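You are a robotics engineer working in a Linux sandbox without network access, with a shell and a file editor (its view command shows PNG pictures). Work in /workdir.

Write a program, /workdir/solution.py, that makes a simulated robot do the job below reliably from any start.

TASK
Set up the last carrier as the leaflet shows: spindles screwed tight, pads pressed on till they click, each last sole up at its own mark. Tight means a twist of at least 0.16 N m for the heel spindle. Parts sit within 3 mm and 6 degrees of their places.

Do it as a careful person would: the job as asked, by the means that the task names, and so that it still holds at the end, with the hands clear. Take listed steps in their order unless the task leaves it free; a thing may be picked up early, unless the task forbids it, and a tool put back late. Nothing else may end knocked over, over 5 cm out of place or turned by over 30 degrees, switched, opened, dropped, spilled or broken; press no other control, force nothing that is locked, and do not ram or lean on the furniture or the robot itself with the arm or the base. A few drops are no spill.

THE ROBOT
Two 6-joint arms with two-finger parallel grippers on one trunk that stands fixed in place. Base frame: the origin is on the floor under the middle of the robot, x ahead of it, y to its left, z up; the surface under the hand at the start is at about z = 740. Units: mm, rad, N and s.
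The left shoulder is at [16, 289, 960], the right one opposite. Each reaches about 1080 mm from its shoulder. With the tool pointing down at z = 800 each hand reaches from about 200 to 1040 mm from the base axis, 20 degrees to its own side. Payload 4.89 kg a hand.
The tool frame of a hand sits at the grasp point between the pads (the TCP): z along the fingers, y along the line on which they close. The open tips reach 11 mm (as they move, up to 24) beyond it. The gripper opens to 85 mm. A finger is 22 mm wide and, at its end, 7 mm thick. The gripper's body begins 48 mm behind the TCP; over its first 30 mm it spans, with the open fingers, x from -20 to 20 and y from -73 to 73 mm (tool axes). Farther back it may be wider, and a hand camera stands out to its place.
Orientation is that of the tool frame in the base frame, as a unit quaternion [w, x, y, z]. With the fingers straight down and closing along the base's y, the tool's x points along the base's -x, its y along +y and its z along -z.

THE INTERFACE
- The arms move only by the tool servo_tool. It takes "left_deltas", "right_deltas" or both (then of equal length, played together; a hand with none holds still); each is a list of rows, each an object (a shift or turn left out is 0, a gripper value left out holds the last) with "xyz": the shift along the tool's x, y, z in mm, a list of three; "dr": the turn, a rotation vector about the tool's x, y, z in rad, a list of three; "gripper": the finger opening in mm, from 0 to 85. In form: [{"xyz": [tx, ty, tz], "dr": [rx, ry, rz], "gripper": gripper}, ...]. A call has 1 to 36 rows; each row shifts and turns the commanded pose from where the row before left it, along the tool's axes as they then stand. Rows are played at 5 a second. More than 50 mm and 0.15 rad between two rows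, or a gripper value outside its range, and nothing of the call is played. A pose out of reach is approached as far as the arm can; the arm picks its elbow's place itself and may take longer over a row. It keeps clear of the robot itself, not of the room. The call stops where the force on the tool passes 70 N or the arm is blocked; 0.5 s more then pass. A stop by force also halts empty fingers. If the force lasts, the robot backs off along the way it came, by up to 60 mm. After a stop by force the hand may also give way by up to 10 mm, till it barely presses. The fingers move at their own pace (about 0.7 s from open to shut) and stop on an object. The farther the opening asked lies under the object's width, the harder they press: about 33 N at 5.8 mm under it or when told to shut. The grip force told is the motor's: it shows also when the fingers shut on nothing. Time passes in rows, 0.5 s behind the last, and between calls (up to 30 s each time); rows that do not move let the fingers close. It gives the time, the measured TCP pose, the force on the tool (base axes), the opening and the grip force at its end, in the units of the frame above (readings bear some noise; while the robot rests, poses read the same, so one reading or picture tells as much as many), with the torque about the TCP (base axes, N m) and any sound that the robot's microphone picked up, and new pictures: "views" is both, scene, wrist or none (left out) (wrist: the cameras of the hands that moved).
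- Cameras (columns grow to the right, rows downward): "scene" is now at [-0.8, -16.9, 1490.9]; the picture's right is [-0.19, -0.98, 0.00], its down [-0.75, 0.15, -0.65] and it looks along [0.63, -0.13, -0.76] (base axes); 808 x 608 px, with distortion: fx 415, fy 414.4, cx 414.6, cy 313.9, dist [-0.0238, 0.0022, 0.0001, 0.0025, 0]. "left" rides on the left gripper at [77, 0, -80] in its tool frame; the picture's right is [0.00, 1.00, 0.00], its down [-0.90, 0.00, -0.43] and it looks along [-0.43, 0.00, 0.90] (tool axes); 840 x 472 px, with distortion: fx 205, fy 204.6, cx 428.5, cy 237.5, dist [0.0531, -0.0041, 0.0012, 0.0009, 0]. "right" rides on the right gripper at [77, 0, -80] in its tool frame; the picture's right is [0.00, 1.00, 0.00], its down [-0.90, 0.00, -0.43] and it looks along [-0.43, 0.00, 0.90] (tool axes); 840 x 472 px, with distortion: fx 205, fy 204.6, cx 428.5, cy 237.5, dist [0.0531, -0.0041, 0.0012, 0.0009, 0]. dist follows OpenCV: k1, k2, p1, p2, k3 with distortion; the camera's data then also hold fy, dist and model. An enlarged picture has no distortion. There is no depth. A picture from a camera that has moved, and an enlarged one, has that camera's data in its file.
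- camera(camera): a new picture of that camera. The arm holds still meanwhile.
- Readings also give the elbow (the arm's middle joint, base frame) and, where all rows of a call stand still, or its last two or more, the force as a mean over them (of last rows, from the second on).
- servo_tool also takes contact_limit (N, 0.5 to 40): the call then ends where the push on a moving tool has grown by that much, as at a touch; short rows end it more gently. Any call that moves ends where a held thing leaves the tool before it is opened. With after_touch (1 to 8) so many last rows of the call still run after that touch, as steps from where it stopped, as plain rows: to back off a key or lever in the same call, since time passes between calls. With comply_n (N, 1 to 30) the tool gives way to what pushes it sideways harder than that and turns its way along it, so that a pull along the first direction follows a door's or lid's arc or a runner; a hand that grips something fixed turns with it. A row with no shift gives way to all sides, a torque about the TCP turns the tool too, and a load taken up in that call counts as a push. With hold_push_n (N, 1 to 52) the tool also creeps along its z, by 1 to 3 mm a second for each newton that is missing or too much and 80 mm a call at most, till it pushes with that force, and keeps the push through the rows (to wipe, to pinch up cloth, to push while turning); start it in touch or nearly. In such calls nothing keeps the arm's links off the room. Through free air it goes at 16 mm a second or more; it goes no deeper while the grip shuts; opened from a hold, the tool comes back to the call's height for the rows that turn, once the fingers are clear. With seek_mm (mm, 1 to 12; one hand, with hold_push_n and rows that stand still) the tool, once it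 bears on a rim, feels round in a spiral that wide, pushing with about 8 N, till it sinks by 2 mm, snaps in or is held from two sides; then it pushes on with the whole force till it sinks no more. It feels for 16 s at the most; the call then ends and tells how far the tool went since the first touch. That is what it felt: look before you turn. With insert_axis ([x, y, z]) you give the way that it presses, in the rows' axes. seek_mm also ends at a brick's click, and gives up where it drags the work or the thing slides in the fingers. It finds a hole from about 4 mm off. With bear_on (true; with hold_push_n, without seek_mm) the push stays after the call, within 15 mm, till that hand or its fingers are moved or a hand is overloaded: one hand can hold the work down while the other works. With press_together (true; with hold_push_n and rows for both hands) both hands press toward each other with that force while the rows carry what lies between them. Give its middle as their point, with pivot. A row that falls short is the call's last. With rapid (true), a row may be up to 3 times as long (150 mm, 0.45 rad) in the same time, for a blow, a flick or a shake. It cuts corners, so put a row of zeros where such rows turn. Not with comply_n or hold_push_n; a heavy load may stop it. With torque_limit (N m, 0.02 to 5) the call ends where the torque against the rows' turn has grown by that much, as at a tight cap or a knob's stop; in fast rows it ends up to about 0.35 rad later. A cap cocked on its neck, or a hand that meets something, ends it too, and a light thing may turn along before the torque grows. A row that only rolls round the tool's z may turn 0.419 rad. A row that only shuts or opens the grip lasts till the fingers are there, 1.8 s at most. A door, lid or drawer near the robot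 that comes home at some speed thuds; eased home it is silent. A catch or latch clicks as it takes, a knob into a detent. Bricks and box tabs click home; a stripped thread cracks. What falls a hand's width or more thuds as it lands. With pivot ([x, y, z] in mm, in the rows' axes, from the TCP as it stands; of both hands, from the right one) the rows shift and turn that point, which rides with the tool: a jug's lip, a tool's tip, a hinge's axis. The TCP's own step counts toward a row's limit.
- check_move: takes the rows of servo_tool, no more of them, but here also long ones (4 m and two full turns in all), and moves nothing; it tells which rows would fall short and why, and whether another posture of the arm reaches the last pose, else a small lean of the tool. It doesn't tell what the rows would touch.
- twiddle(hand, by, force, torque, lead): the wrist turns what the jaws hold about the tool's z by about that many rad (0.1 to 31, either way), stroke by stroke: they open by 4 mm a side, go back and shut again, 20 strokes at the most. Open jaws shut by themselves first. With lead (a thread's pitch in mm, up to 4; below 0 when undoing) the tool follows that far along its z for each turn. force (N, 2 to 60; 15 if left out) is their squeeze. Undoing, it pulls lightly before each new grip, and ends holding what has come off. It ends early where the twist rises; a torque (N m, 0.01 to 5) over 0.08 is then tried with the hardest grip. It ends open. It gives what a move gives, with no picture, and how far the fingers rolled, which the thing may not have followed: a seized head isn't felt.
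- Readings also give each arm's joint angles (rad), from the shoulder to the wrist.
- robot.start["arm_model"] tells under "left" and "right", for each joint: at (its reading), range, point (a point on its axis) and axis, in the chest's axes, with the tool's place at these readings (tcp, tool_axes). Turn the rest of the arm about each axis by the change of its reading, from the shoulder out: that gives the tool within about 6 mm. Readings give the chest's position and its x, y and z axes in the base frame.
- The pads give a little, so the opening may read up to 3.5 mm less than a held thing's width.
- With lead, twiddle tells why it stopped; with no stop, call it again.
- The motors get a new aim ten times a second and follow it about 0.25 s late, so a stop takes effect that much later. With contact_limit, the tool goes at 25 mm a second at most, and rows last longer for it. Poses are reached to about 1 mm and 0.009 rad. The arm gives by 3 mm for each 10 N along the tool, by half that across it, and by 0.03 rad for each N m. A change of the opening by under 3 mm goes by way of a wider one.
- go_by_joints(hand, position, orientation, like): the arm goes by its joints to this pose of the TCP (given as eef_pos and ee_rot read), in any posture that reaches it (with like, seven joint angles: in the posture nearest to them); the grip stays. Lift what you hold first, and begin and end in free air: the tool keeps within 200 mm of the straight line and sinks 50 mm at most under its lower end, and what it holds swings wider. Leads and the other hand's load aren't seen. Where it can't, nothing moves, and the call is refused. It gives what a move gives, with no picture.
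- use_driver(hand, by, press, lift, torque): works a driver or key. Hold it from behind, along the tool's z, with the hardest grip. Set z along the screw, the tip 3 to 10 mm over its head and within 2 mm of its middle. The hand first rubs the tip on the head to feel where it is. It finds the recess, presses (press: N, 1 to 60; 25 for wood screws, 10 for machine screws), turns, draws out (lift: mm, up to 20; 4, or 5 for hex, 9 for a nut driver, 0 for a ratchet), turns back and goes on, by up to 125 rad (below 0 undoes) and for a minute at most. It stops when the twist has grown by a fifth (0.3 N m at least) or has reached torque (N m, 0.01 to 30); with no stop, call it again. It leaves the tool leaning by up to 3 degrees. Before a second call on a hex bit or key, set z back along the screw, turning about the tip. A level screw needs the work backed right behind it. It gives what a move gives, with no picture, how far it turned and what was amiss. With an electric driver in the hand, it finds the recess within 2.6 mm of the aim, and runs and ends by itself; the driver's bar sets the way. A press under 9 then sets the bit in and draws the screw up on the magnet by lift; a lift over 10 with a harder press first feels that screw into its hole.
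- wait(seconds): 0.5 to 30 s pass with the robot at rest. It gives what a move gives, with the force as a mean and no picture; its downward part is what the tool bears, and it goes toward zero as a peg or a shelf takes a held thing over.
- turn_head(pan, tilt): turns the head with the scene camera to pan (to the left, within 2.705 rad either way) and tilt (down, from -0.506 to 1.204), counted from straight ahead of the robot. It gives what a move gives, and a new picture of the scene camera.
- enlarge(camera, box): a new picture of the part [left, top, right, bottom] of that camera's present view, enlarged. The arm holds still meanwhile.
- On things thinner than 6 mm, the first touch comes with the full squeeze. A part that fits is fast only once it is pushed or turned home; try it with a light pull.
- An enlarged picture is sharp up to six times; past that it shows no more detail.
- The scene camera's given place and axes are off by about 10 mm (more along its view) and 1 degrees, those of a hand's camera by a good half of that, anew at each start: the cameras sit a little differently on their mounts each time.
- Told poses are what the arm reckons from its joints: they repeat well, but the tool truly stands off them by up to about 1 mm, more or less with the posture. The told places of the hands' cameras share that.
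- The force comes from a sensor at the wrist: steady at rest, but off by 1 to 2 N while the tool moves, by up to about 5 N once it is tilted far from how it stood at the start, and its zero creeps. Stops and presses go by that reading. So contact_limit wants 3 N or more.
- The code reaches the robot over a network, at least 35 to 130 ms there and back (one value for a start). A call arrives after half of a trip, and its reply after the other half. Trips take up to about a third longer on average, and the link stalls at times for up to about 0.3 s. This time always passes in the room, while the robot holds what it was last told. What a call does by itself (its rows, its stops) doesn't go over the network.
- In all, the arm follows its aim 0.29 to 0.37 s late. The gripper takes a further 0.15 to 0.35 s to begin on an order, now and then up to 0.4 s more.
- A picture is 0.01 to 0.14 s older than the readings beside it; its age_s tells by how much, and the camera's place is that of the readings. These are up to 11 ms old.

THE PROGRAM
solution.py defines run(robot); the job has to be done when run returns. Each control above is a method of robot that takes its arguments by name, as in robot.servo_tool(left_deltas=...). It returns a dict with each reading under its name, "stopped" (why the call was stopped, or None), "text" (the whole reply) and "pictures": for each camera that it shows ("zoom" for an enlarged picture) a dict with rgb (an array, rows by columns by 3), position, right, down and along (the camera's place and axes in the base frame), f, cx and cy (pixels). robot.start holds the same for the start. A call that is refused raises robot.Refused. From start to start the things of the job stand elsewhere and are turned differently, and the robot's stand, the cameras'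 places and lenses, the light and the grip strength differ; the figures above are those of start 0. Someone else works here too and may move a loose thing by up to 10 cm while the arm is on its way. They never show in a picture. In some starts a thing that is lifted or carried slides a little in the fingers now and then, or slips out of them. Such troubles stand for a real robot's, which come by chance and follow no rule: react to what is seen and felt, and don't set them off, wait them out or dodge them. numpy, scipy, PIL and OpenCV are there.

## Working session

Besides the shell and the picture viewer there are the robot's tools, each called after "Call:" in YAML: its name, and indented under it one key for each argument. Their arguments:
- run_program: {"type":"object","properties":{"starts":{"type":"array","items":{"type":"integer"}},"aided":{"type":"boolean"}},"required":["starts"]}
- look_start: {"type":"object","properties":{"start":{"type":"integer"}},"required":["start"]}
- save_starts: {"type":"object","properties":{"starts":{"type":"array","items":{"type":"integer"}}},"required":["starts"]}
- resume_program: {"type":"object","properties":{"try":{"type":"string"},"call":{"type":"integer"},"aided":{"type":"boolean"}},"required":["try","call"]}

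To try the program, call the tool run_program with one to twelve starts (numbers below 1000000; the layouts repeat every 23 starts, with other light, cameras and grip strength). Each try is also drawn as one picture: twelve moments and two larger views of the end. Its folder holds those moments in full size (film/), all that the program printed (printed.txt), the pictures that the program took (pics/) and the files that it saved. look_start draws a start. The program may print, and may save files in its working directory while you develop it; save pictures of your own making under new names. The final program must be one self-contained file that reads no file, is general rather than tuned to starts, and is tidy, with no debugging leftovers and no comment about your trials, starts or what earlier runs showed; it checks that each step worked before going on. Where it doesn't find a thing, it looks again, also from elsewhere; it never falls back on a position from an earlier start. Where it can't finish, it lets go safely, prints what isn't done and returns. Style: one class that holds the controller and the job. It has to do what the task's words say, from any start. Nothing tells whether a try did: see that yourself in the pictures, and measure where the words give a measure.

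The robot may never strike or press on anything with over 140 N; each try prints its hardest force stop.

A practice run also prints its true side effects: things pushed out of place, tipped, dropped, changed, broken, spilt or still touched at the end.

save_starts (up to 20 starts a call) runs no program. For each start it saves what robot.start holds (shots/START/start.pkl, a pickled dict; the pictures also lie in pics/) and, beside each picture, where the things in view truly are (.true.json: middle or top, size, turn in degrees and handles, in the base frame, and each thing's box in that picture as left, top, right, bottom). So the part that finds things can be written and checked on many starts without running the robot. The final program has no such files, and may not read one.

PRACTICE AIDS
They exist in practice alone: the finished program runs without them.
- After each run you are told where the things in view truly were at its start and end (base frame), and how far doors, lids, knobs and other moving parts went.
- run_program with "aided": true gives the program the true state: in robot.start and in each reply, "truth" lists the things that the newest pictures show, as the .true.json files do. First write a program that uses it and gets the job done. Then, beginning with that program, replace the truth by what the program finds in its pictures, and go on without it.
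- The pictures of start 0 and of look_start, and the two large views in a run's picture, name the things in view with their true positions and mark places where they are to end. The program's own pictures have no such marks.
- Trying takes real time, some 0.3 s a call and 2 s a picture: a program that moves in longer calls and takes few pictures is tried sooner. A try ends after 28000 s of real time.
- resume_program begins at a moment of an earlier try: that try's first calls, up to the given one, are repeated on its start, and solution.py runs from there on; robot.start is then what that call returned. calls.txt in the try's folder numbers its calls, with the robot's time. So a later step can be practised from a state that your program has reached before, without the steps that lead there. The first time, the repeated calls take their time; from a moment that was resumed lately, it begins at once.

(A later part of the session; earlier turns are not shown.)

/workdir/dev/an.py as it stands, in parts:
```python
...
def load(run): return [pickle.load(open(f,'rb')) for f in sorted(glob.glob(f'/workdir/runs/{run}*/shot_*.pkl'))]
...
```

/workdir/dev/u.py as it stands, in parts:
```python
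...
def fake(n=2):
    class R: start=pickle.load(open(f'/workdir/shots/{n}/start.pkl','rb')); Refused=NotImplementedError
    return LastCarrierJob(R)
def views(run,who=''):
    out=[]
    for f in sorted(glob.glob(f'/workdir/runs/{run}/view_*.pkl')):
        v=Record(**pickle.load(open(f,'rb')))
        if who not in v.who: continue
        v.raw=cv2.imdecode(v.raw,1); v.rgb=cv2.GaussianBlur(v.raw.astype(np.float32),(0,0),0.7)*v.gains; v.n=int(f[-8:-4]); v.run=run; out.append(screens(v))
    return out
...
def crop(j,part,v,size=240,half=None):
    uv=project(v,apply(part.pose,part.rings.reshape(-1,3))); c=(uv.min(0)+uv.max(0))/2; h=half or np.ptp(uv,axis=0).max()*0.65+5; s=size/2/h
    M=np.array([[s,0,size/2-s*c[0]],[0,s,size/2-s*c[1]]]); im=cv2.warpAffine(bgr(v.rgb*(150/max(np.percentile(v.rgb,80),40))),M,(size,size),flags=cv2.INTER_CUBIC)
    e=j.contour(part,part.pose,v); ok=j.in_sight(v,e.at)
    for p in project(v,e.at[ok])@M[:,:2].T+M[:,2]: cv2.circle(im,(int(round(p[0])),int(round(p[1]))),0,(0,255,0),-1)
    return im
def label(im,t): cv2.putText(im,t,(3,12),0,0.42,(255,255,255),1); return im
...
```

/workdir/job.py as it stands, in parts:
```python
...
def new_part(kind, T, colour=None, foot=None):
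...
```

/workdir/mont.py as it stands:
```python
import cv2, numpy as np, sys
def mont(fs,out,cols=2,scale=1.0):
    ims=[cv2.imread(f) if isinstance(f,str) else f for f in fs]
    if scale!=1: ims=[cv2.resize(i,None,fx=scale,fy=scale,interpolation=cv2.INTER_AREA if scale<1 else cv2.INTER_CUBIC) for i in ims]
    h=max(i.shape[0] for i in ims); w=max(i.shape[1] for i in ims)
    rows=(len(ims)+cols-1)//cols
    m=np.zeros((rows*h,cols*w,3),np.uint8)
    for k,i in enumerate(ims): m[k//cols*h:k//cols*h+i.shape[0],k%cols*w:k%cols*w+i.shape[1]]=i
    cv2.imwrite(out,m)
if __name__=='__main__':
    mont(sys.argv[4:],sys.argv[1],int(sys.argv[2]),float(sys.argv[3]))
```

```bash
cd /workdir; ls runs/021_start3 | grep -v -E '^(view|state)_'; ./lg 021_start3 325 440 '!travel/move|INFEAS' | cut -c1-200 | head -120
```

```text
calls.txt
film
film.png
fits.pkl
log.txt
pics
printed.txt
solution.py
325 screw_home/tighten l 2 [155.9 -52.8 30.6] F [-0.2 0.1 0.6] w 27.7 42.6
326 screw_home/tighten l 2 [155.9 -52.8 30.6] F [-0.8 0 1.1] w 27.7 42.4
327 screw_home/tighten l 2 [155.9 -52.9 30.6] F [-0.8 -0.1 0.4] w 27.7 42.7
328 screw_home/tighten l 2 [155.9 -52.9 30.6] F [-0.3 -0.7 -0.3] w 27.7 42.4
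329 tighten/fingers l 2 [155.9 -52.9 30.6] F [-0.1 -0.9 0.1] w 36.9 0.1
330 rise/move l 5 [156.3 -53.2 104.1] F [-0.2 0.2 0.6] w 36.9 0.1
331 look left confirm/view_of
 fit seen_at spindle 0.67 [156.17 -53.29 0] moved [-0.15 -0.21 0] [0 0 0]
SAVED 4 at call 331
334 look left approach/view_of
 fit settle post 0.85 [441.5 -181.22 8] moved [2.33 1.21 0] [0 0 0]
335 approach/move l 4 [444.1 -178 98.5] F [-0.7 -0.9 0.8] w 36.9 0.0
336 pick/feel l 10 {7} [443.9 -177.9 50.3] F [-0.6 -1.5 0.7] w 36.9 0.1
337 pick/move l 3 [443.9 -177.9 50.5] F [-0.6 -1.3 0.9] w 36.9 0.0
338 take/fingers l 2 [445.1 -177.7 50.5] F [-0.3 -0.7 0.7] w 20.1 43.0
339 rise/move l 7 [444.7 -178.3 87.0] F [-0.6 -1.3 -1.7] w 20.1 42.7
342 look left set_post/line_up
 sight check_hold post 0.65 in tool [19.8 0.22 39.77] moved [0.89 0.22 1.49] [0 0 0]
 sight check_hold post 0.86 in tool [11.87 -0.31 45.09] moved [2.19 -0.24 2.79] [0 -0.28 0]
TROUBLE Traceback (most recent call last):
343 free_hands/fingers l 2 [-156.5 71.6 94.6] F [-1.4 -0.8 1.1] w 20.1 42.7
344 take_stock/free_hands l 16 {15} [-155.8 71.1 175.2] F [-1.8 -1.1 1.2] w 20.1 43.1
349 look right follow_plate/view_from_above
 fit follow_plate plate 0.96 [0.22 -0.5 0] moved [0.22 -0.5 0] [0 0 0]
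TROUBLE Traceback (most recent call last):
350 free_hands/fingers r 2 [1.0 -72.6 332.6] F [0 0 0.1] w 85.1 0.1
351 take_stock/free_hands r 16 {15} [2.8 -78.6 381.9] F [-0.3 0.1 -0.5] w 85.1 0.1 right hand out of reach, approached as far as the arm can: row 11 (row 11: joint 3 at its end (1 is at the shoulder);
352 free_hands/fingers l 2 [-252.1 -758.8 356.3] F [-0.9 0.1 -1] w 20.1 42.8
357 lay_down/move l 4 [441.7 -180.7 89.3] F [-0.2 -0.3 -1.3] w 20.1 42.6
358 lay_down/feel l 16 {5} [442.4 -180.3 64.5] F [-0.4 -1 1.5] w 20.1 42.6 TOUCH11 
359 let_go/fingers l 2 [442.4 -180.3 64.4] F [-0.3 -1.1 1.2] w 36.1 0.1 heard: thud
360 rise/move l 4 [442.4 -180.3 125.1] F [-0.3 -0.5 0.6] w 36.1 0.1
363 look left follow_plate/view_from_above
 fit follow_plate plate 0.96 [0.65 -0.41 0] moved [0.65 -0.41 0] [0 0 0]
366 look left approach/view_of
 fit settle post 0.31 [441.2 -180.93 8] moved [-0.31 0.29 0] [0 0 0]
SEARCH post [441.5 -181.22 8]
369 look left <genexpr>/view_from_above
 fit settle post 0.95 [320.98 -182.4 8] moved [1.05 0.15 0] [0 0 0]
 fit settle post 0.90 [261.44 -182.34 8] moved [2.35 0.23 0] [0 0 0]
 fit settle post 0.88 [380.74 -182.39 7.99] moved [1.35 1.59 0] [0 0 0]
372 look left borne_out/view_from_above
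372 BORNE post False [352.01 -208.27 -2] [350.77 -208.25 -3.92] [-1 0 -0.04] 0.29
375 look left borne_out/view_from_above
375 BORNE post False [294.99 -208.23 -2] [296.16 -207.87 -3.26] [-1 0.02 0.01] 0.26
378 look left borne_out/view_from_above
378 BORNE post False [599.86 -276.21 -11] [600.57 -274.8 -9.46] [-1 -0.01 -0.07] 0.29
381 look left borne_out/view_from_above
381 BORNE post False [249.1 -225.44 -2] [247.97 -225.61 -7.23] [-1 0 0.01] 0.37
384 look left <genexpr>/view_from_above
 fit settle post 0.90 [320.71 -183.21 8] moved [0.78 -0.65 0] [0 0 0]
 fit settle post 0.93 [260.89 -182.97 8] moved [1.81 -0.4 0] [0 0 0]
 fit settle post 0.94 [380.26 -183.11 7.99] moved [0.87 0.86 0] [0 0 0]
 fit settle last 0.84 [410.7 3.48 19.57] moved [0.35 -1.46 -0.02] [0 0 0]
387 look left borne_out/view_from_above
387 BORNE post False [432.08 -229.52 -2] [431.49 -229.51 -1.94] [1 0.01 -0.05] 0.27
390 look left borne_out/view_from_above
390 BORNE post False [268.67 -229.22 -2] [270.04 -229.2 -1.84] [1 0 -0.03] 0.31
393 look left borne_out/view_from_above
393 BORNE post False [205.15 -229.14 -2] [205.74 -229.09 -2.08] [-1 0.01 -0.06] 0.27
396 look left borne_out/view_from_above
396 BORNE post False [314.36 -232.23 -2] [314.21 -231.02 2.31] [-1 0.05 0.08] 0.30
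399 look left bench_views/view_from_above
402 look left bench_views/view_from_above
405 look left bench_views/view_from_above
408 look left bench_views/view_from_above
411 look left bench_views/view_from_above
416 look right bench_views/view_from_above
 fit settle pad 0.97 [-206.94 -156.3 -12] moved [0.07 -0.02 0] [0 0 0]
 fit settle last 0.99 [-409.69 4.62 19.6] moved [0.16 -0.16 0] [0 0 0]
 fit settle last 0.92 [-280.63 5.15 19.52] moved [-0.05 -0.22 -0.08] [0 0 0]
419 look right borne_out/view_from_above
419 BORNE post True [11.39 -100.86 10] [11.91 -100.69 10.88] [1 0.01 -0.05] 0.73
FOUND [-23.54 -100.95 12.61] [1 0.01 -0.05]
422 look right approach/view_of
 fit settle post 0.70 [259.23 -183.04 8] moved [0.15 -0.47 0] [0 0 0]
423 approach/move r 4 [255.2 -183.9 99.1] F [-0.2 0.5 1.2] w 36.1 0.1
424 pick/feel r 10 {7} [255.1 -184.1 50.7] F [-0.1 0.5 1.3] w 36.1 0.0
425 pick/move r 3 [255.2 -184.2 50.8] F [-0.1 0.5 1] w 36.1 0.0
426 take/fingers r 2 [255.0 -184.4 51.0] F [-0.3 -0.1 1.3] w 20.1 42.6
427 rise/move r 7 [255.3 -184.4 87.3] F [-0.4 0.3 -1.6] w 20.1 43.0
430 look right set_post/line_up
 sight check_hold post 0.63 in tool [19.24 -1.12 40.16] moved [0.78 -1.13 1.32] [0 -0.01 0]
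 sight check_hold post 0.79 in tool [14.58 -1.33 45.19] moved [2.62 -1.37 3.3] [0 -0.21 0]
TROUBLE Traceback (most recent call last):
431 free_hands/fingers r 2 [-152.3 77.2 93.1] F [0.1 -0.8 -1.9] w 20.1 42.9
432 take_stock/free_hands r 16 {15} [-151.9 76.8 173.1] F [0.6 -0.9 -2.3] w 20.1 43.0
TROUBLE Traceback (most recent call last):
435 free_hands/fingers r 2 [98.8 270.2 354.3] F [0.3 -0.2 -0.6] w 7.6 0.1
436 free_hands/fingers r 2 [98.8 270.1 354.3] F [0.3 -0.2 -0.8] w 23.6 0.1
439 look right follow_plate/view_from_above
 fit follow_plate plate 0.96 [0.37 -0.52 0] moved [0.37 -0.52 0] [0 0 0]
SEARCH post [100.69 276.8 306.77]
```

```bash
cd /workdir && cat dev/f2.py; cd dev && python3 f2.py 021_start3 342 430
```

```text
from u import *
run=sys.argv[1]; ns=list(map(int,sys.argv[2:])); fits=pickle.load(open(f'/workdir/runs/{run}/fits.pkl','rb')); j=fake()
V={v.n:v for v in views(run) if v.n in ns}; out=[]
for n in ns:
    im=bgr(V[n].rgb); last={}
    for f in fits:
        if f[0]==n: last[f[1]]=f
    for f in last.values(): draw(im,j,new_part(f[2],f[5],f[3],f[4] or 'R'),V[n])
    out.append(label(cv2.resize(im,(560,315),interpolation=cv2.INTER_AREA),f'{n} '+' '.join(f'{f[2]} {f[6]:.2f}' for f in last.values())))
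while len(out)%2: out.append(out[0]*0)
cv2.imwrite('/tmp/a.png',np.vstack([np.hstack(out[i:i+2]) for i in range(0,len(out),2)]))
```

View /tmp/a.png

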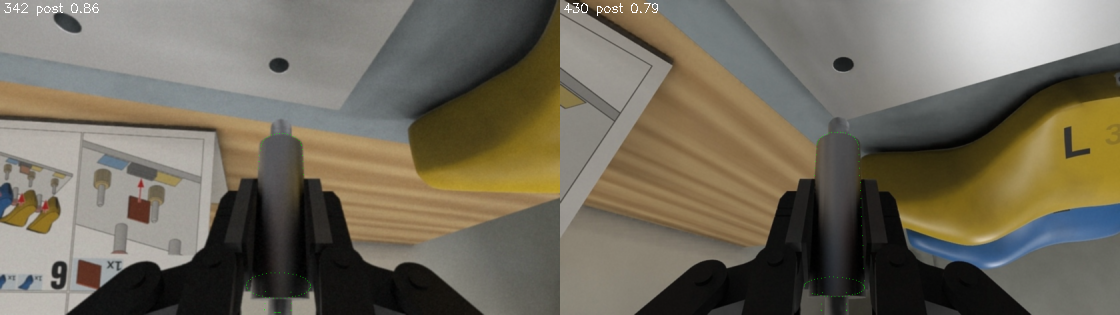

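```bash
cd /workdir/dev && cat > f4.py <<'EOF'
from u import *
run=sys.argv[1]; ns=list(map(int,sys.argv[2:])); fits=pickle.load(open(f'/workdir/runs/{run}/fits.pkl','rb')); j=fake()
V={v.n:v for v in views(run) if v.n in ns}; out=[]
for n in ns:
    fs=[f for f in fits if f[0]==n]
    fs=[f for f in fs if f[1]=='sight'] or fs[-3:]
    for f in fs:
        out.append(label(crop(j,new_part(f[2],f[5],f[3],f[4] or 'R'),V[n],330),f'{n} {f[1]} {f[2]} {f[6]:.2f}'))
while len(out)%4: out.append(out[0]*0)
cv2.imwrite('/tmp/a.png',np.vstack([np.hstack(out[i:i+4]) for i in range(0,len(out),4)]))
EOF
python3 f4.py 021_start3 342 430; cd ..; for r in runs/019_* runs/021_*; do grep -h -A1 'sight check_hold' $r/log.txt | grep 'sight check_hold' | awk -v r=$(basename $r) '{k=$4; q=$5; if (k==pk && $1==pt) print r,k,pq,"->",q,$0; pk=k; pt=$1; pq=q}' ; done | sed -E 's/ +/ /g; s/[0-9.]+ sight check_hold [a-z]+ [0-9.]+ in tool \[[^]]*\]//' | awk '$5-$3>0.08' 
```

```text
019_start1 post 0.64 -> 0.77  moved [ 0.07 0.03 -0.3 ] [-0.01 -0.08 0. ]
019_start1 post 0.75 -> 0.85  moved [0.02 0.94 1.01] [ 0.01 -0.03 -0. ]
019_start2 post 0.74 -> 0.86  moved [ 0.05 0.04 -0.78] [-0. -0.04 0. ]
019_start5 post 0.67 -> 0.82  moved [ 0.36 -0.99 0.4 ] [-0. -0.08 0. ]
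019_start7 last 0.61 -> 0.75  moved [ 1.56 -0.04 5.47] [-0. 0.09 -0. ]
019_start9 pad 0.28 -> 0.45  moved [ 2.22 -0.59 -4.25] [ 0. -0. 0.]
019_start9 pad 0.54 -> 1.00  moved [-3.33 1.02 4.7 ] [-0.01 -0. -0.01]
021_start1 post 0.48 -> 0.84  moved [-0.03 -0.39 -0.69] [-0.01 -0.1 0.01]
021_start1 last 0.73 -> 0.84  moved [ 0.75 -0.45 1.3 ] [ 0.01 0.03 -0. ]
021_start10 post 0.79 -> 0.88  moved [ 0.12 -0.44 0.13] [ 0. -0.05 -0. ]
021_start2 post 0.68 -> 0.88  moved [0.13 1.2 2.26] [-0. -0.05 0. ]
021_start2 post 0.44 -> 0.92  moved [-0.61 1.34 21.58] [-0. -0.03 0. ]
021_start3 post 0.65 -> 0.86  moved [ 2.19 -0.24 2.79] [ 0. -0.28 -0. ]
021_start3 post 0.63 -> 0.79  moved [ 2.62 -1.37 3.3 ] [-0. -0.21 0. ]
021_start4 last 0.40 -> 0.56  moved [ 0.4 0.85 -0.98] [-0.04 0.04 0.01]
021_start4 last 0.14 -> 0.42  moved [ 1.24 -0.17 21.14] [-0. -0.23 0. ]
021_start4 last 0.53 -> 0.63  moved [ 1.09 -0.27 1.45] [ 0.01 0.05 -0. ]
021_start5 post 0.63 -> 0.80  moved [-0.09 -1.05 3.88] [-0. -0.01 0. ]
021_start5 last 0.65 -> 0.75  moved [2.47 0.09 3.83] [-0.01 0.06 0. ]
021_start5 last 0.49 -> 0.61  moved [-0.93 -0.29 -3.92] [ 0. -0.04 0. ]
021_start5 last 0.32 -> 0.41  moved [ 0.77 -0.6 0.7 ] [-0.02 0.04 0. ]
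021_start5 last 0.11 -> 0.46  moved [ 1.42 -1.16 20.43] [ 0.02 -0.18 -0.01]
021_start5 last 0.61 -> 0.70  moved [-1.05 -0.16 -3.55] [-0.01 -0.05 0. ]
021_start5 last 0.41 -> 0.59  moved [ 1.7 -0.24 2.98] [ 0.01 0.07 -0. ]
021_start6 post 0.40 -> 0.90  moved [-0.29 0.74 14.04] [ 0. -0. 0.]
021_start6 last 0.35 -> 0.50  moved [ 1.33 -0.15 2.23] [-0.03 0.07 0. ]
021_start6 last 0.63 -> 0.73  moved [2.27 1.05 3.11] [ 0.01 0.06 -0. ]
021_start8 post 0.78 -> 0.91  moved [ 0.05 0.19 -0.15] [-0.01 -0.05 0. ]
```

View /tmp/a.png

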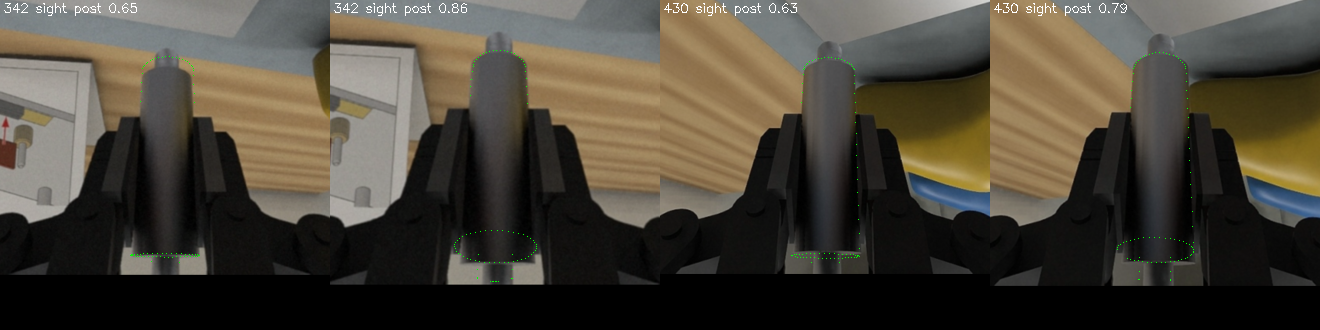

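```bash
cd /workdir && ./lg 021_start4 640 745 '!travel/move|INFEAS|look|thread_on/move' m | cut -c1-170 | head -72
```

```text
640 rise/move r 9 [296.0 25.0 79.6] F [0.2 -1 -4.9] M [0.37 -0.04 0] w 58.3 42.5
 sight measure_last last 0.86 in tool [23 16.1 11.36] moved [2.71 1.48 0.19] [0.06 0.02 0.01]
647 pass_last/move l 6 [296.3 -52.8 276.6] F [1.2 -0.9 -0.7] M [0.13 0.18 0.03] w 76.3 0.0
648 pass_last/feel l 8 {6} [303 -51.9 237.1] F [1.3 -0.9 -0.9] M [0.13 0.18 0.04] w 76.3 0.1
649 pass_last/fingers l 2 [303.1 -52.1 237.3] F [1.8 -2.2 -0.1] M [-0.05 0.11 0.07] w 65.5 42.6
650 pass_last/fingers r 2 [344.1 -27.4 234.9] F [-2.2 1.9 -0.6] M [0.2 -0.12 0.28] w 70.8 0.1
651 pass_last/move r 9 [332.3 62.6 235.2] F [-2.7 1.3 0.9] M [0.12 -0.11 0.35] w 70.8 0.2
652 pass_last/fingers r 2 [332.3 62.6 235.1] F [-2.8 1.1 0.6] M [0.11 -0.11 0.38] w 85.2 0.1
 sight measure_last last 0.86 in tool [-24.11 0.92 28.45] moved [-0.54 0.53 -0.1] [-0.01 0 0]
 sight check_hold last 0.40 in tool [-23.87 0.36 28.21] moved [0.27 -0.56 -0.24] [0 0.02 0]
 sight check_hold last 0.56 in tool [-23.75 1.74 27.43] moved [0.4 0.85 -0.98] [-0.04 0.04 0.01]
 sight check_hold last 0.58 in tool [-23.7 2.31 27.58] moved [0.05 0.57 0.15] [0 0 0]
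 sight check_hold last 0.59 in tool [-23.69 2.46 27.5] moved [0.07 0.73 0.07] [-0.01 0.01 0]
663 line_up/move l 3 [156.7 -9.4 183.9] F [1.3 -1.1 -1] M [0.06 0.16 0.03] w 64.8 42.6
664 line_up/feel l 7 {6} [155.8 -8.9 150.2] F [1.5 -0.9 -0.9] M [0.08 0.22 0.05] w 64.8 43.1
666 thread_on/force l 3 [156.7 -9.3 147.6] F [1.9 -0.8 -0.9] M [0.06 0.27 0.05] w 64.8 43.4
667 thread_on/feel l 36 {4.0} [155.7 -8.9 143.1] F [0.4 -0.7 -0.6] M [0.05 0.36 -0.04] w 64.8 42.2 TOUCH7 
669 thread_on/feel l 36 {4.2} [157.4 -7.8 142.2] F [1.9 1.8 -0.5] M [0.01 0.18 0.06] w 64.8 42.8 TOUCH9 
671 thread_on/feel l 36 {4.5} [156.7 -9.1 140.8] F [1.3 1.4 -0.6] M [0.11 0.17 0.03] w 64.8 42.8 TOUCH8 
672 thread_on/force l 3 [156.9 -9.2 140.8] F [0.8 1.4 -0.5] M [0.08 0.23 0] w 64.8 42.7
674 thread_on/feel l 33 {4.8} [156.3 -8.1 139.2] F [1.6 1.8 -1] M [0.12 0.19 0.04] w 64.8 43.0 TOUCH6 
675 thread_on/force l 3 [156.5 -8.5 138.9] F [0.9 2.6 -0.4] M [0.01 0.25 -0.01] w 64.8 43.5
677 thread_on/feel l 32 {5.0} [156.4 -7.6 137.3] F [2.1 2.4 -0.9] M [0.15 0.25 0.07] w 64.8 42.6 TOUCH6 
678 thread_on/force l 3 [156.4 -7.7 137.3] F [2.1 2 -0.7] M [0.13 0.25 0.06] w 64.8 42.6
680 thread_on/feel l 30 {5.2} [156.2 -6 135.4] F [1.6 2.8 -1] M [0.08 0.16 0.05] w 64.8 43.1 TOUCH6 
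681 thread_on/force l 3 [156.0 -6.4 135.6] F [1.5 3.3 -1] M [0.07 0.16 0.04] w 64.8 42.6
683 thread_on/feel l 28 {5.5} [156.2 -4.9 133.2] F [2 3.4 -0.9] M [0.11 0.21 0.07] w 64.3 42.4 TOUCH6 
684 thread_on/force l 3 [156.2 -5.0 133.2] F [1.7 3 -0.9] M [0.1 0.17 0.05] w 64.3 42.9
686 thread_on/feel l 27 {5.8} [155.8 -3.2 130.9] F [1.6 2.8 -0.6] M [0.16 0.34 0.05] w 64.3 43.1 TOUCH6 
687 thread_on/force l 3 [155.9 -4.2 131.2] F [1.8 3.3 -0.6] M [0.17 0.33 0.04] w 64.3 42.2
689 thread_on/feel l 25 {6.0} [155.8 -2.7 130.3] F [1.9 1.3 -0.6] M [0.11 0.33 0.05] w 64.3 42.7 TOUCH5 
690 thread_on/force l 3 [155.7 -2.9 130.4] F [1.9 3.7 -0.8] M [0.11 0.23 0.05] w 64.3 43.3
692 thread_on/feel l 25 {6.2} [155.9 -2.1 130.1] F [1.3 -0.6 -0.5] M [0.3 0.14 0.04] w 64.3 43.1 TOUCH5 
693 thread_on/force l 3 [155.9 -2.3 130.2] F [1.5 2.8 -1.2] M [0.21 0.12 0.04] w 64.3 42.4
695 thread_on/feel l 24 {6.5} [155.5 -1.2 129.9] F [1.3 0.1 -0.5] M [0.18 0.25 0.03] w 64.3 42.4 TOUCH5 
696 thread_on/force l 3 [155.7 -1.3 129.9] F [0.8 1.7 -0.6] M [0.16 0.3 0.02] w 64.3 42.9
698 thread_on/feel l 24 {6.8} [155.8 -0.4 129.3] F [1.1 0.2 -1] M [0.28 0.24 0.02] w 64.3 42.5 TOUCH6 
699 thread_on/force l 3 [155.9 -0.7 129.4] F [2 2.4 -0.9] M [0.26 0.2 0.05] w 64.3 42.5
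701 thread_on/feel l 24 {7.0} [155.7 0.4 129.2] F [1.4 0 -0.1] M [0.09 0.19 0.01] w 64.3 42.5 TOUCH6 
702 thread_on/force l 3 [155.8 0.4 129.2] F [1.2 -0.1 -0.5] M [0.09 0.19 0.01] w 64.3 42.9
704 thread_on/feel l 23 {7.2} [155.4 0.9 129.2] F [1.3 0.5 -1.1] M [0.16 0.2 0.03] w 64.3 43.1 TOUCH6 
705 thread_on/force l 3 [155.2 0.6 129.2] F [1.4 2.8 -1] M [0.16 0.13 0.03] w 64.3 42.7
707 thread_on/feel l 24 {7.5} [155.7 1.6 128.6] F [1.4 0.1 -0.4] M [0.12 0.13 0.02] w 64.3 43.0 TOUCH6 
708 thread_on/force l 3 [155.7 1.6 128.6] F [1.4 0.1 -0.7] M [0.12 0.18 0.03] w 64.3 43.3
710 thread_on/feel l 23 {7.8} [154.9 2.1 128.2] F [1.6 -0.2 -0.3] M [0.3 0.28 -0.02] w 64.3 42.8 TOUCH6 
711 thread_on/force l 3 [155.0 1.9 128.4] F [1.6 0.2 -1] M [0.21 0.27 -0.01] w 64.3 42.6
713 thread_on/feel l 23 {8.0} [154.8 3.0 127.8] F [1.6 -0.4 -0.1] M [0.28 0.16 0.06] w 64.3 42.6 TOUCH6 
714 thread_on/force l 3 [154.7 2.7 127.8] F [2 2.8 -0.4] M [0.13 0.2 0.07] w 64.3 42.8
716 thread_on/feel l 22 {8.2} [155.0 4.5 127.5] F [1.8 1 -1.2] M [0.19 0.25 0.01] w 64.3 42.5 TOUCH7 
717 thread_on/force l 3 [155.0 4.2 127.3] F [1.9 3.7 -1] M [0.13 0.24 0.05] w 64.3 42.9
719 thread_on/feel l 22 {8.5} [153.8 4.2 123.2] F [-0.8 0.1 -0.5] M [0.09 0.43 -0.07] w 64.3 43.3 TOUCH6 
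720 thread_on/force l 3 [154.0 3.8 123.8] F [-1.5 0.7 -0.6] M [0.19 0.43 -0.12] w 64.3 43.2
722 thread_on/feel l 19 {8.8} [153.4 4.0 121.8] F [-0.6 -3.3 0.6] M [0.22 0.3 -0.04] w 64.3 43.0 TOUCH9 
723 thread_on/force l 3 [153.1 4.0 121.8] F [-2.6 -4.2 0.7] M [0.21 0.4 -0.23] w 64.3 42.4
725 thread_on/feel l 17 {9.0} [153.3 3.8 121.5] F [-1.1 -4 0.1] M [0.23 0.31 -0.05] w 64.3 42.7 TOUCH7 
726 thread_on/force l 3 [152.9 3.8 121.5] F [-1.8 -3.6 0.3] M [0.07 0.4 -0.17] w 64.3 42.7
728 thread_on/feel l 17 {9.2} [153.1 3.7 121.5] F [0.8 -1.2 0.2] M [0.11 0.2 0] w 64.3 42.9 TOUCH6 
729 thread_on/force l 3 [153.4 3.7 121.5] F [-0.5 -2.5 -0.2] M [0.07 0.23 -0.03] w 64.3 42.5
731 thread_on/feel l 17 {9.5} [152.8 3.2 121.3] F [0.8 0.1 -0.5] M [0.07 0.25 -0.02] w 64.3 42.8 TOUCH6 
732 thread_on/force l 3 [152.6 3.2 121.5] F [1 -0.6 -1.1] M [0.02 0.21 0] w 64.3 42.8
734 thread_on/feel l 17 {9.8} [152.8 3.1 121.2] F [1.8 -0.6 -0.8] M [0.24 0.27 0.06] w 64.3 42.8 TOUCH7 
735 thread_on/force l 3 [152.9 3.2 121.2] F [1.6 -1.1 -0.9] M [0.16 0.25 0.06] w 64.3 42.8
TROUBLE Traceback (most recent call last):
737 free_hands/fingers l 2 [153.0 3.3 121.5] F [1.9 -0.9 -1] M [0.12 0.23 0.06] w 64.3 43.1
738 take_stock/free_hands l 16 {15} [153.3 3.8 200.3] F [1.7 -0.4 -1.4] M [0.01 0.25 0.02] w 64.3 43.0
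 fit follow_plate plate 0.79 [-0.19 -0.43 0] moved [-0.19 -0.43 0] [0 0 0]
```

```bash
cd /workdir && ./lg 021_start4 652 665 'look|sight' | cut -c1-150; ./lg 021_start5 600 1084 'sight|line_up$|TROUBLE|seen_at|SAVED|let_go|press' | cut -c1-150; cd dev; python3 f2.py 021_start4 659 662
```

```text
653 look left pass_last/measure_last
654 look right pass_last/measure_last
 sight measure_last last 0.86 in tool [-24.11 0.92 28.45] moved [-0.54 0.53 -0.1] [-0.01 0 0]
659 look left set_last/line_up
 sight check_hold last 0.40 in tool [-23.87 0.36 28.21] moved [0.27 -0.56 -0.24] [0 0.02 0]
 sight check_hold last 0.56 in tool [-23.75 1.74 27.43] moved [0.4 0.85 -0.98] [-0.04 0.04 0.01]
662 look left set_last/line_up
 sight check_hold last 0.58 in tool [-23.7 2.31 27.58] moved [0.05 0.57 0.15] [0 0 0]
 sight check_hold last 0.59 in tool [-23.69 2.46 27.5] moved [0.07 0.73 0.07] [-0.01 0.01 0]
 sight measure_last last 0.85 in tool [20.87 -15.92 11.66] moved [1.16 -1.01 1.47] [-0.04 0.04 0]
 sight measure_last last 0.86 in tool [-23.57 -0.96 30.22] moved [0.37 -0.31 0.71] [-0.01 0 0]
632 look left set_last/line_up
 sight check_hold last 0.32 in tool [-23.56 -2.26 29.68] moved [0.02 -1.31 -0.54] [0 0.01 0]
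 sight check_hold last 0.41 in tool [-22.84 -1.58 30.95] moved [0.77 -0.6 0.7] [-0.02 0.04 0]
TROUBLE Traceback (most recent call last):
720 look left set_last/line_up
 sight check_hold last 0.11 in tool [-23.14 -1.32 31.75] moved [0.44 -0.36 1.53] [0 0.01 0]
 sight check_hold last 0.46 in tool [-22 -2.1 50.61] moved [1.42 -1.16 20.43] [0.02 -0.18 -0.01]
TROUBLE Traceback (most recent call last):
803 let_go/fingers l 2 [321.5 -67.6 61.8] F [0.9 -0.6 -1.1] w 85.3 0.5
 sight measure_last last 0.89 in tool [20.69 17.42 9.53] moved [0.13 2.88 3.51] [0.06 -0.19 0.07]
 sight measure_last last 0.83 in tool [-32.6 0.09 30.16] moved [0.4 0.87 0.32] [-0.01 0.02 -0.01]
877 look left set_last/line_up
 sight check_hold last 0.61 in tool [-32.7 -0.34 28.66] moved [-0.1 -0.43 -1.5] [0 0 0]
 sight check_hold last 0.70 in tool [-33.61 -0.08 26.61] moved [-1.05 -0.16 -3.55] [-0.01 -0.05 0]
886 press/feel l 4 {10} [-155.9 -20.3 101.8] F [-1.9 -1.9 -0.2] w 61.2 38.2
887 let_go/fingers l 2 [-154.6 -20.7 97.6] F [0.2 -0.8 0.1] w 76.4 0.0
888 rise/move l 6 [-154.4 -21.6 192.8] F [0.7 -1 0.1] w 76.4 0.0
889 press_on/move l 4 [-155.7 -70.0 193.2] F [0.5 -0.8 -0.4] w 0.0 27.0
890 press_on/feel l 31 {12} [-154.8 -69.3 152.3] F [0.3 -0.8 1] w 0.0 27.0 TOUCH27 
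891 rise/move l 3 [-154.7 -69.5 171.7] F [0.4 -0.4 0.5] w 0.0 27.2
892 press_on/fingers l 2 [-154.8 -69.4 171.6] F [0.4 -0.3 0.4] w 60.3 0.0
 fit seen_at last 0.97 [-154.66 14.8 79.57] moved [0.19 -0.83 0.57] [0 0 -0.01]
SAVED 16 at call 894
921 let_go/fingers l 2 [310.6 10.4 36.8] F [0.2 -1.1 0.3] w 85.3 0.0
 sight measure_last last 0.77 in tool [21.54 -15.69 11.2] moved [1.6 -0.97 0.74] [-0.04 0.02 0]
 sight measure_last last 0.71 in tool [-24.81 -0.75 28.01] moved [-0.07 -0.54 -0.06] [-0.02 0 0]
 sight measure_last last 0.72 in tool [-24.82 -0.71 28.01] moved [-0.08 -0.49 -0.06] [-0.02 -0.01 0]
954 look left set_last/line_up
 sight check_hold last 0.41 in tool [-24.91 -1.09 27.42] moved [-0.08 -0.38 -0.59] [0 0.01 0]
 sight check_hold last 0.59 in tool [-23.19 -0.94 30.99] moved [1.7 -0.24 2.98] [0.01 0.07 0]
957 look left set_last/line_up
 sight check_hold last 0.65 in tool [-23.16 -0.84 31.2] moved [0.03 0.1 0.21] [0 0.01 0]
 sight check_hold last 0.60 in tool [-22.21 -0.21 33.19] moved [1 0.74 2.18] [-0.01 0.03 0]
963 press/feel l 9 {10} [52.9 -7.3 115.0] F [1.1 -3.5 0.4] w 64.4 37.8 TOUCH6 
964 let_go/fingers l 2 [53.4 -8.0 112.7] F [0.4 -0.8 0.2] w 76.9 0.0
965 rise/move l 5 [53.4 -8.4 193.7] F [0.4 -1.2 0.8] w 76.9 0.1
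966 press_on/move l 4 [53.1 -68.6 192.9] F [0.3 -0.8 0.2] w 0.0 31.0
967 press_on/feel l 30 {12} [52.7 -68.5 168.9] F [0.5 -0.5 0] w 0.0 30.6 TOUCH18 
968 press_on/feel l 18 {20} [53.9 -69.3 152.9] F [0.7 -1.1 3.4] w 0.0 28.4 TOUCH16 
969 rise/move l 3 [52.9 -69.6 172.5] F [0.3 -1.1 0.1] w 0.0 30.7
970 press_on/fingers l 2 [52.9 -69.7 172.5] F [0.4 -0.9 0.1] w 60.1 0.1
 fit seen_at last 0.95 [46.72 18.1 78.58] moved [-6.43 -0.59 -0.44] [-0.01 -0.02 0.08]
 fit seen_at last 0.93 [49.04 18.11 78.97] moved [-4.11 -0.55 -0.05] [-0.01 -0.02 0.05]
 fit seen_at last 0.92 [49.14 18.11 78.87] moved [-4.01 -0.54 -0.15] [-0.01 -0.02 0.05]
 fit seen_at last 0.91 [49.26 17.81 78.66] moved [-3.89 -0.85 -0.37] [-0.01 -0.02 0.04]
TROUBLE Traceback (most recent call last):
 fit seen_at last 0.97 [50.24 18.02 79.12] moved [0.99 0.23 0.45] [0.02 -0.01 0]
1013 rise/move l 3 [51.4 -6.5 192.7] F [0.7 -0.6 0.4] w 60.3 0.0
1014 press_on/move l 4 [52.2 -69.5 192.8] F [0.7 -1.3 0.2] w 0.0 26.5
1015 press_on/feel l 30 {12} [52.9 -68.6 153.1] F [0.7 -1.6 2] w 0.0 26.3 TOUCH26 
1016 rise/move l 3 [53.1 -68.4 172.7] F [0.8 -0.9 0.5] w 0.0 25.9
1017 press_on/fingers l 2 [53.1 -68.4 172.7] F [0.8 -1.1 0.2] w 60.1 0.0
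 fit seen_at last 0.92 [49.24 18.25 78.93] moved [-3.92 -0.4 -0.09] [-0.01 -0.02 0.04]
 fit seen_at last 0.91 [49.64 18.17 78.95] moved [-3.52 -0.48 -0.08] [-0.01 -0.02 0.04]
 fit seen_at last 0.92 [50.21 17.8 78.97] moved [-2.96 -0.85 -0.04] [-0.01 -0.01 0.04]
 fit seen_at last 0.91 [49.92 18.05 79.08] moved [-3.24 -0.59 0.05] [-0.01 -0.02 0.04]
TROUBLE Traceback (most recent call last):
 fit seen_at last 0.97 [55.33 17.66 79.34] moved [5.41 -0.32 0.26] [0.02 0 -0.05]
1060 rise/move l 3 [53.0 -7.8 193.4] F [1 -0.9 0.8] w 60.1 0.0
1061 press_on/move l 4 [51.7 -69.2 193.2] F [0.9 -0.9 0.5] w 0.0 27.8
1062 press_on/feel l 31 {12} [52.6 -68.8 153.0] F [0.5 -1.1 2] w 0.0 28.3 TOUCH26 
1063 rise/move l 3 [52.7 -68.8 172.5] F [1 -0.9 0.6] w 0.0 27.8
1064 press_on/fingers l 2 [52.8 -68.7 172.5] F [0.9 -1.1 0.5] w 60.3 0.0
 fit seen_at last 0.91 [54.29 17.71 79] moved [1.12 -0.87 -0.01] [-0.01 0 -0.02]
 fit seen_at last 0.91 [54.05 17.86 78.84] moved [0.88 -0.74 -0.16] [-0.01 0 -0.01]
SAVED 17 at call 1073
```

View /tmp/a.png

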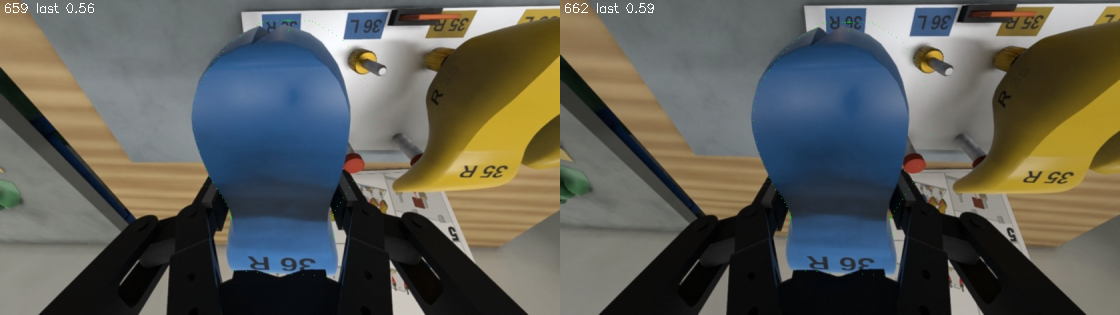

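```bash
cd /workdir && ./lg 021_start5 970 998 '!look' m | cut -c1-170; ./lg 021_start10 600 760 'sight|line_up$|TROUBLE|seen_at|SAVED|let_go|press|seat_last|lay_down' | cut -c1-150
```

```text
970 press_on/fingers l 2 [52.9 -69.7 172.5] F [0.4 -0.9 0.1] M [0.13 0.01 0.01] w 60.1 0.1
971 rise/move l 3 [53.5 -69.0 179.7] F [0.5 -0.7 0.4] M [0.1 0.03 0] w 60.1 0.1
 fit seen_at last 0.95 [46.72 18.1 78.58] moved [-6.43 -0.59 -0.44] [-0.01 -0.02 0.08]
973 seat_last/move l 4 [47.2 -11.3 153.9] F [0.3 -0.6 0.4] M [0.1 0.06 0.03] w 76.0 0.1
974 seat_last/feel l 10 {6} [47.9 -10.8 104.4] F [0.5 -0.6 0.5] M [0.06 0.03 0.04] w 76.0 0.1
975 seat_last/fingers l 2 [47.6 -10.9 104.7] F [0.5 -0.8 1] M [0.04 0.1 0.07] w 64.8 37.7
976 seat_last/move l 6 [52.3 -11.3 104.9] F [-0.6 -4.1 0.9] M [-0.06 0.06 0.19] w 64.8 38.0
977 seat_last/fingers l 2 [53.1 -10.6 105.0] F [-0.3 -1.7 0.3] M [0.09 0.01 0.02] w 76.0 0.3
978 rise/move l 5 [52.1 -11.1 179.6] F [0.7 -1 0.4] M [0.13 0.09 0.03] w 76.0 0.1
 fit seen_at last 0.93 [49.04 18.11 78.97] moved [-4.11 -0.55 -0.05] [-0.01 -0.02 0.05]
980 seat_last/move l 3 [48.9 -10.4 154.2] F [0.7 -0.4 0.1] M [0.08 0.08 0.04] w 76.0 0.0
981 seat_last/feel l 10 {6} [48.7 -10.5 105.7] F [0.6 -1.1 0.8] M [0.11 0.04 0.03] w 76.0 0.2
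982 seat_last/fingers l 2 [48.7 -10.5 105.8] F [0.8 -1 1.1] M [0.09 0.05 0.03] w 64.8 37.6
983 seat_last/move l 5 [52.0 -10.6 105.7] F [-0.3 -0.9 2.7] M [0.1 0.04 0.16] w 64.8 37.6
984 seat_last/fingers l 2 [52.2 -10.7 104.8] F [0.7 -1 1.3] M [0.06 0.1 0.05] w 76.4 0.1
985 rise/move l 5 [52.4 -10.5 180.3] F [0.4 -1 0.8] M [0.04 -0.03 0.01] w 76.0 0.1
 fit seen_at last 0.92 [49.14 18.11 78.87] moved [-4.01 -0.54 -0.15] [-0.01 -0.02 0.05]
987 seat_last/move l 3 [48.6 -11.7 154.5] F [0.5 -1 0.1] M [0.16 0.03 0.03] w 76.0 0.1
988 seat_last/feel l 11 {6} [48.7 -10.1 104.2] F [0.4 -0.6 0.6] M [0.06 0 0.04] w 76.0 0.1
989 seat_last/fingers l 2 [48.6 -10.0 104.5] F [0.3 -0.6 1] M [0.07 0.03 0.04] w 64.8 37.7
990 seat_last/move l 5 [52.8 -10.5 105.1] F [-0.3 0 0.5] M [0.04 0.04 0.11] w 64.8 38.2
991 seat_last/fingers l 2 [52.8 -10.5 105.1] F [0.5 -0.6 0.5] M [0.08 0.01 0.01] w 76.0 0.1
992 rise/move l 5 [53.0 -11 179.7] F [0.7 -1.2 0.7] M [0.08 0.09 0.03] w 76.0 0.1
 fit seen_at last 0.91 [49.26 17.81 78.66] moved [-3.89 -0.85 -0.37] [-0.01 -0.02 0.04]
994 seat_last/move l 3 [48.9 -10.7 154.1] F [0.4 -0.3 0.1] M [0.06 -0.01 0.02] w 76.0 0.0
995 seat_last/feel l 10 {6} [49.2 -11.4 104.5] F [0.4 -0.8 0.5] M [0.08 0.02 0.04] w 76.0 0.1
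996 seat_last/fingers l 2 [48.5 -11.8 104.8] F [1 -0.8 1.9] M [0.1 0.06 0] w 64.4 38.3
997 seat_last/move l 5 [52.1 -12.1 104.9] F [-1.1 -5.7 4] M [0.09 0.06 0.06] w 64.4 37.9
998 seat_last/fingers l 2 [52.1 -12.2 104.9] F [0.1 -0.6 0.7] M [0.06 0.03 0.02] w 76.9 0.1
TROUBLE Traceback (most recent call last):
600 rise/move l 6 [156.1 -10.2 189.7] F [0.1 -0.4 0.5] w 76.4 0.1
601 press_on/move l 4 [155.0 -66.6 190.2] F [0 -0.7 0.4] w 0.0 31.5
602 press_on/feel l 29 {12} [155.0 -66.6 152.5] F [-0.1 -0.5 1.6] w 0.0 30.7 TOUCH24 
603 rise/move l 3 [154.9 -66.7 172.2] F [0.1 -0.5 0.6] w 0.0 31.1
604 press_on/fingers l 2 [154.9 -66.7 172.2] F [0.1 -0.7 0.3] w 60.8 0.0
 fit seen_at last 0.96 [155.87 18.01 78.77] moved [0.44 -0.54 -0.23] [-0.01 0 0.01]
SAVED 15 at call 606
618 lay_down/move l 4 [306.0 12.0 61.0] F [0.9 -0.3 -3.6] w 60.8 39.2
619 lay_down/feel l 16 {5} [305.5 11.6 29.7] F [1.9 -1.3 -1.8] w 60.8 39.2 TOUCH12 
620 let_go/fingers l 2 [306.2 11.6 30.2] F [0.8 -0.7 0.9] w 85.3 0.0
621 rise/move l 4 [306.2 11.6 89.8] F [1.1 -0.8 1.7] w 85.3 0.1
 sight measure_last last 0.75 in tool [22.05 -16.72 4.02] moved [1.18 -2.1 0.94] [-0.07 0.03 0.01]
 sight measure_last last 0.85 in tool [-49.48 -0.34 30.77] moved [-0.6 0.12 0.13] [-0.01 -0.01 -0.01]
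TROUBLE Traceback (most recent call last):
TROUBLE Traceback (most recent call last):
662 lay_down/move l 4 [308.5 -89.4 94.7] F [0 -0.7 -4.5] w 59.1 40.3
663 lay_down/feel l 16 {5} [308.9 -89.6 60.7] F [1.3 0.7 -1.9] w 59.1 40.5 TOUCH14 
664 let_go/fingers l 2 [308.9 -89.7 60.6] F [0.9 -0.9 -0.1] w 85.3 0.3
665 rise/move l 4 [309.3 -89.7 120.8] F [0.2 -1.1 0.4] w 85.3 0.0
 sight measure_last last 0.83 in tool [18.8 17.14 6.84] moved [-2.52 3 0.66] [0.06 0.07 0.06]
 sight measure_last last 0.87 in tool [-46.67 0.52 31.86] moved [0.55 0.53 0] [-0.01 0.01 0]
707 look left set_last/line_up
 sight check_hold last 0.67 in tool [-46.63 -0.09 31.36] moved [0.04 -0.61 -0.51] [0 0 0]
 sight check_hold last 0.69 in tool [-46.34 -0.09 30.03] moved [0.32 -0.61 -1.84] [-0.01 -0.01 0]
716 press/feel l 8 {10} [-156.1 -33.6 112.9] F [-1.4 0.3 0.5] w 59.7 41.1 TOUCH6 
717 let_go/fingers l 2 [-155.3 -34.1 110.6] F [-0.7 -0.4 0.4] w 76.7 0.0
718 rise/move l 5 [-154.9 -34.3 181.9] F [-0.2 -0.7 0.6] w 76.7 0.0
719 press_on/move l 3 [-156.1 -71.0 182.1] F [-0.4 -0.3 -0.2] w 0.0 30.6
720 press_on/feel l 25 {12} [-155.4 -70.8 152.4] F [0 -0.7 1.6] w 0.0 30.6 TOUCH20 
721 rise/move l 3 [-155.4 -70.8 171.7] F [-0.2 -0.5 0.2] w 0.0 30.2
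722 press_on/fingers l 2 [-155.4 -70.8 171.6] F [-0.3 -0.3 -0.1] w 59.9 0.1
 fit seen_at last 0.98 [-149.5 14.38 79.27] moved [5.84 -1.1 0.27] [0 0.01 -0.08]
725 seat_last/move l 3 [-152.6 -36.2 153.8] F [-0.2 -0.6 0.6] w 75.9 0.1
726 seat_last/feel l 11 {6} [-152.8 -36.0 103.5] F [-0.2 -0.5 0.5] w 75.9 0.1
727 seat_last/fingers l 2 [-153.3 -36.0 103.9] F [-1.4 -0.2 1.1] w 59.7 41.4
728 seat_last/move l 6 [-154.9 -36.2 104.1] F [-0.1 -6.3 2.5] w 59.7 41.1
729 seat_last/fingers l 2 [-154.8 -36.2 104.2] F [0 -0.9 0.3] w 76.7 0.1
 fit seen_at last 0.93 [-149.37 14.37 78.83] moved [5.96 -1.14 -0.15] [-0.01 0.02 -0.06]
732 seat_last/move l 3 [-151.1 -36.2 153.6] F [-0.5 -0.2 0] w 76.7 0.1
733 seat_last/feel l 11 {6} [-151.7 -36.4 103.7] F [-0.3 0 0.5] w 76.7 0.1
734 seat_last/fingers l 2 [-152.5 -36.3 104.2] F [-1.7 0.3 1.2] w 59.7 41.0
735 seat_last/move l 5 [-154.8 -36.4 104.4] F [-0.6 -6.3 2.5] w 59.7 40.7
736 seat_last/fingers l 2 [-154.8 -36.5 104.4] F [-0.3 -0.8 0.2] w 76.7 0.1
 fit seen_at last 0.94 [-149.35 14.34 78.71] moved [5.97 -1.17 -0.27] [-0.01 0.02 -0.06]
739 seat_last/move l 3 [-151.9 -36.5 152.9] F [-0.6 -0.2 -0.1] w 76.7 0.0
740 seat_last/feel l 10 {6} [-150.9 -35.8 104.1] F [-0.2 -0.6 0] w 76.7 0.1
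741 seat_last/fingers l 2 [-151.9 -35.9 105.2] F [-1.8 -0.1 1.2] w 59.9 40.6
742 seat_last/move l 5 [-153.9 -35.9 105.1] F [0.6 -1.9 5.8] w 59.9 40.8
743 seat_last/fingers l 2 [-153.8 -36.0 105.2] F [0.1 -0.7 0.5] w 75.9 0.1
 fit seen_at last 0.93 [-149.6 14.52 78.66] moved [5.73 -0.99 -0.32] [-0.01 0.02 -0.06]
746 seat_last/move l 3 [-152.0 -36.1 153.8] F [0.1 -0.5 0.4] w 75.9 0.1
747 seat_last/feel l 11 {6} [-151.4 -36.7 103.3] F [-0.3 -0.4 0.5] w 75.9 0.0
748 seat_last/fingers l 2 [-152.4 -36.5 103.6] F [-2 -0.3 1.1] w 59.7 40.8
749 seat_last/move l 5 [-154.6 -36.6 104.0] F [-0.4 -4.6 2.8] w 59.7 41.5
750 seat_last/fingers l 2 [-154.5 -36.7 104.1] F [-0.3 -0.9 0.5] w 75.6 0.1
TROUBLE Traceback (most recent call last):
 fit seen_at last 0.02 [-195.1 12.86 78.66] moved [-1.71 0.04 -0.02] [0 0 0.02]
 fit seen_at last 0.01 [-194.37 16.47 84.99] moved [-0.97 0.01 0.01] [0 0 0.01]
 fit seen_at last 0.03 [-194.3 18.52 94.28] moved [-0.89 0.02 0] [0 0 0.01]
```

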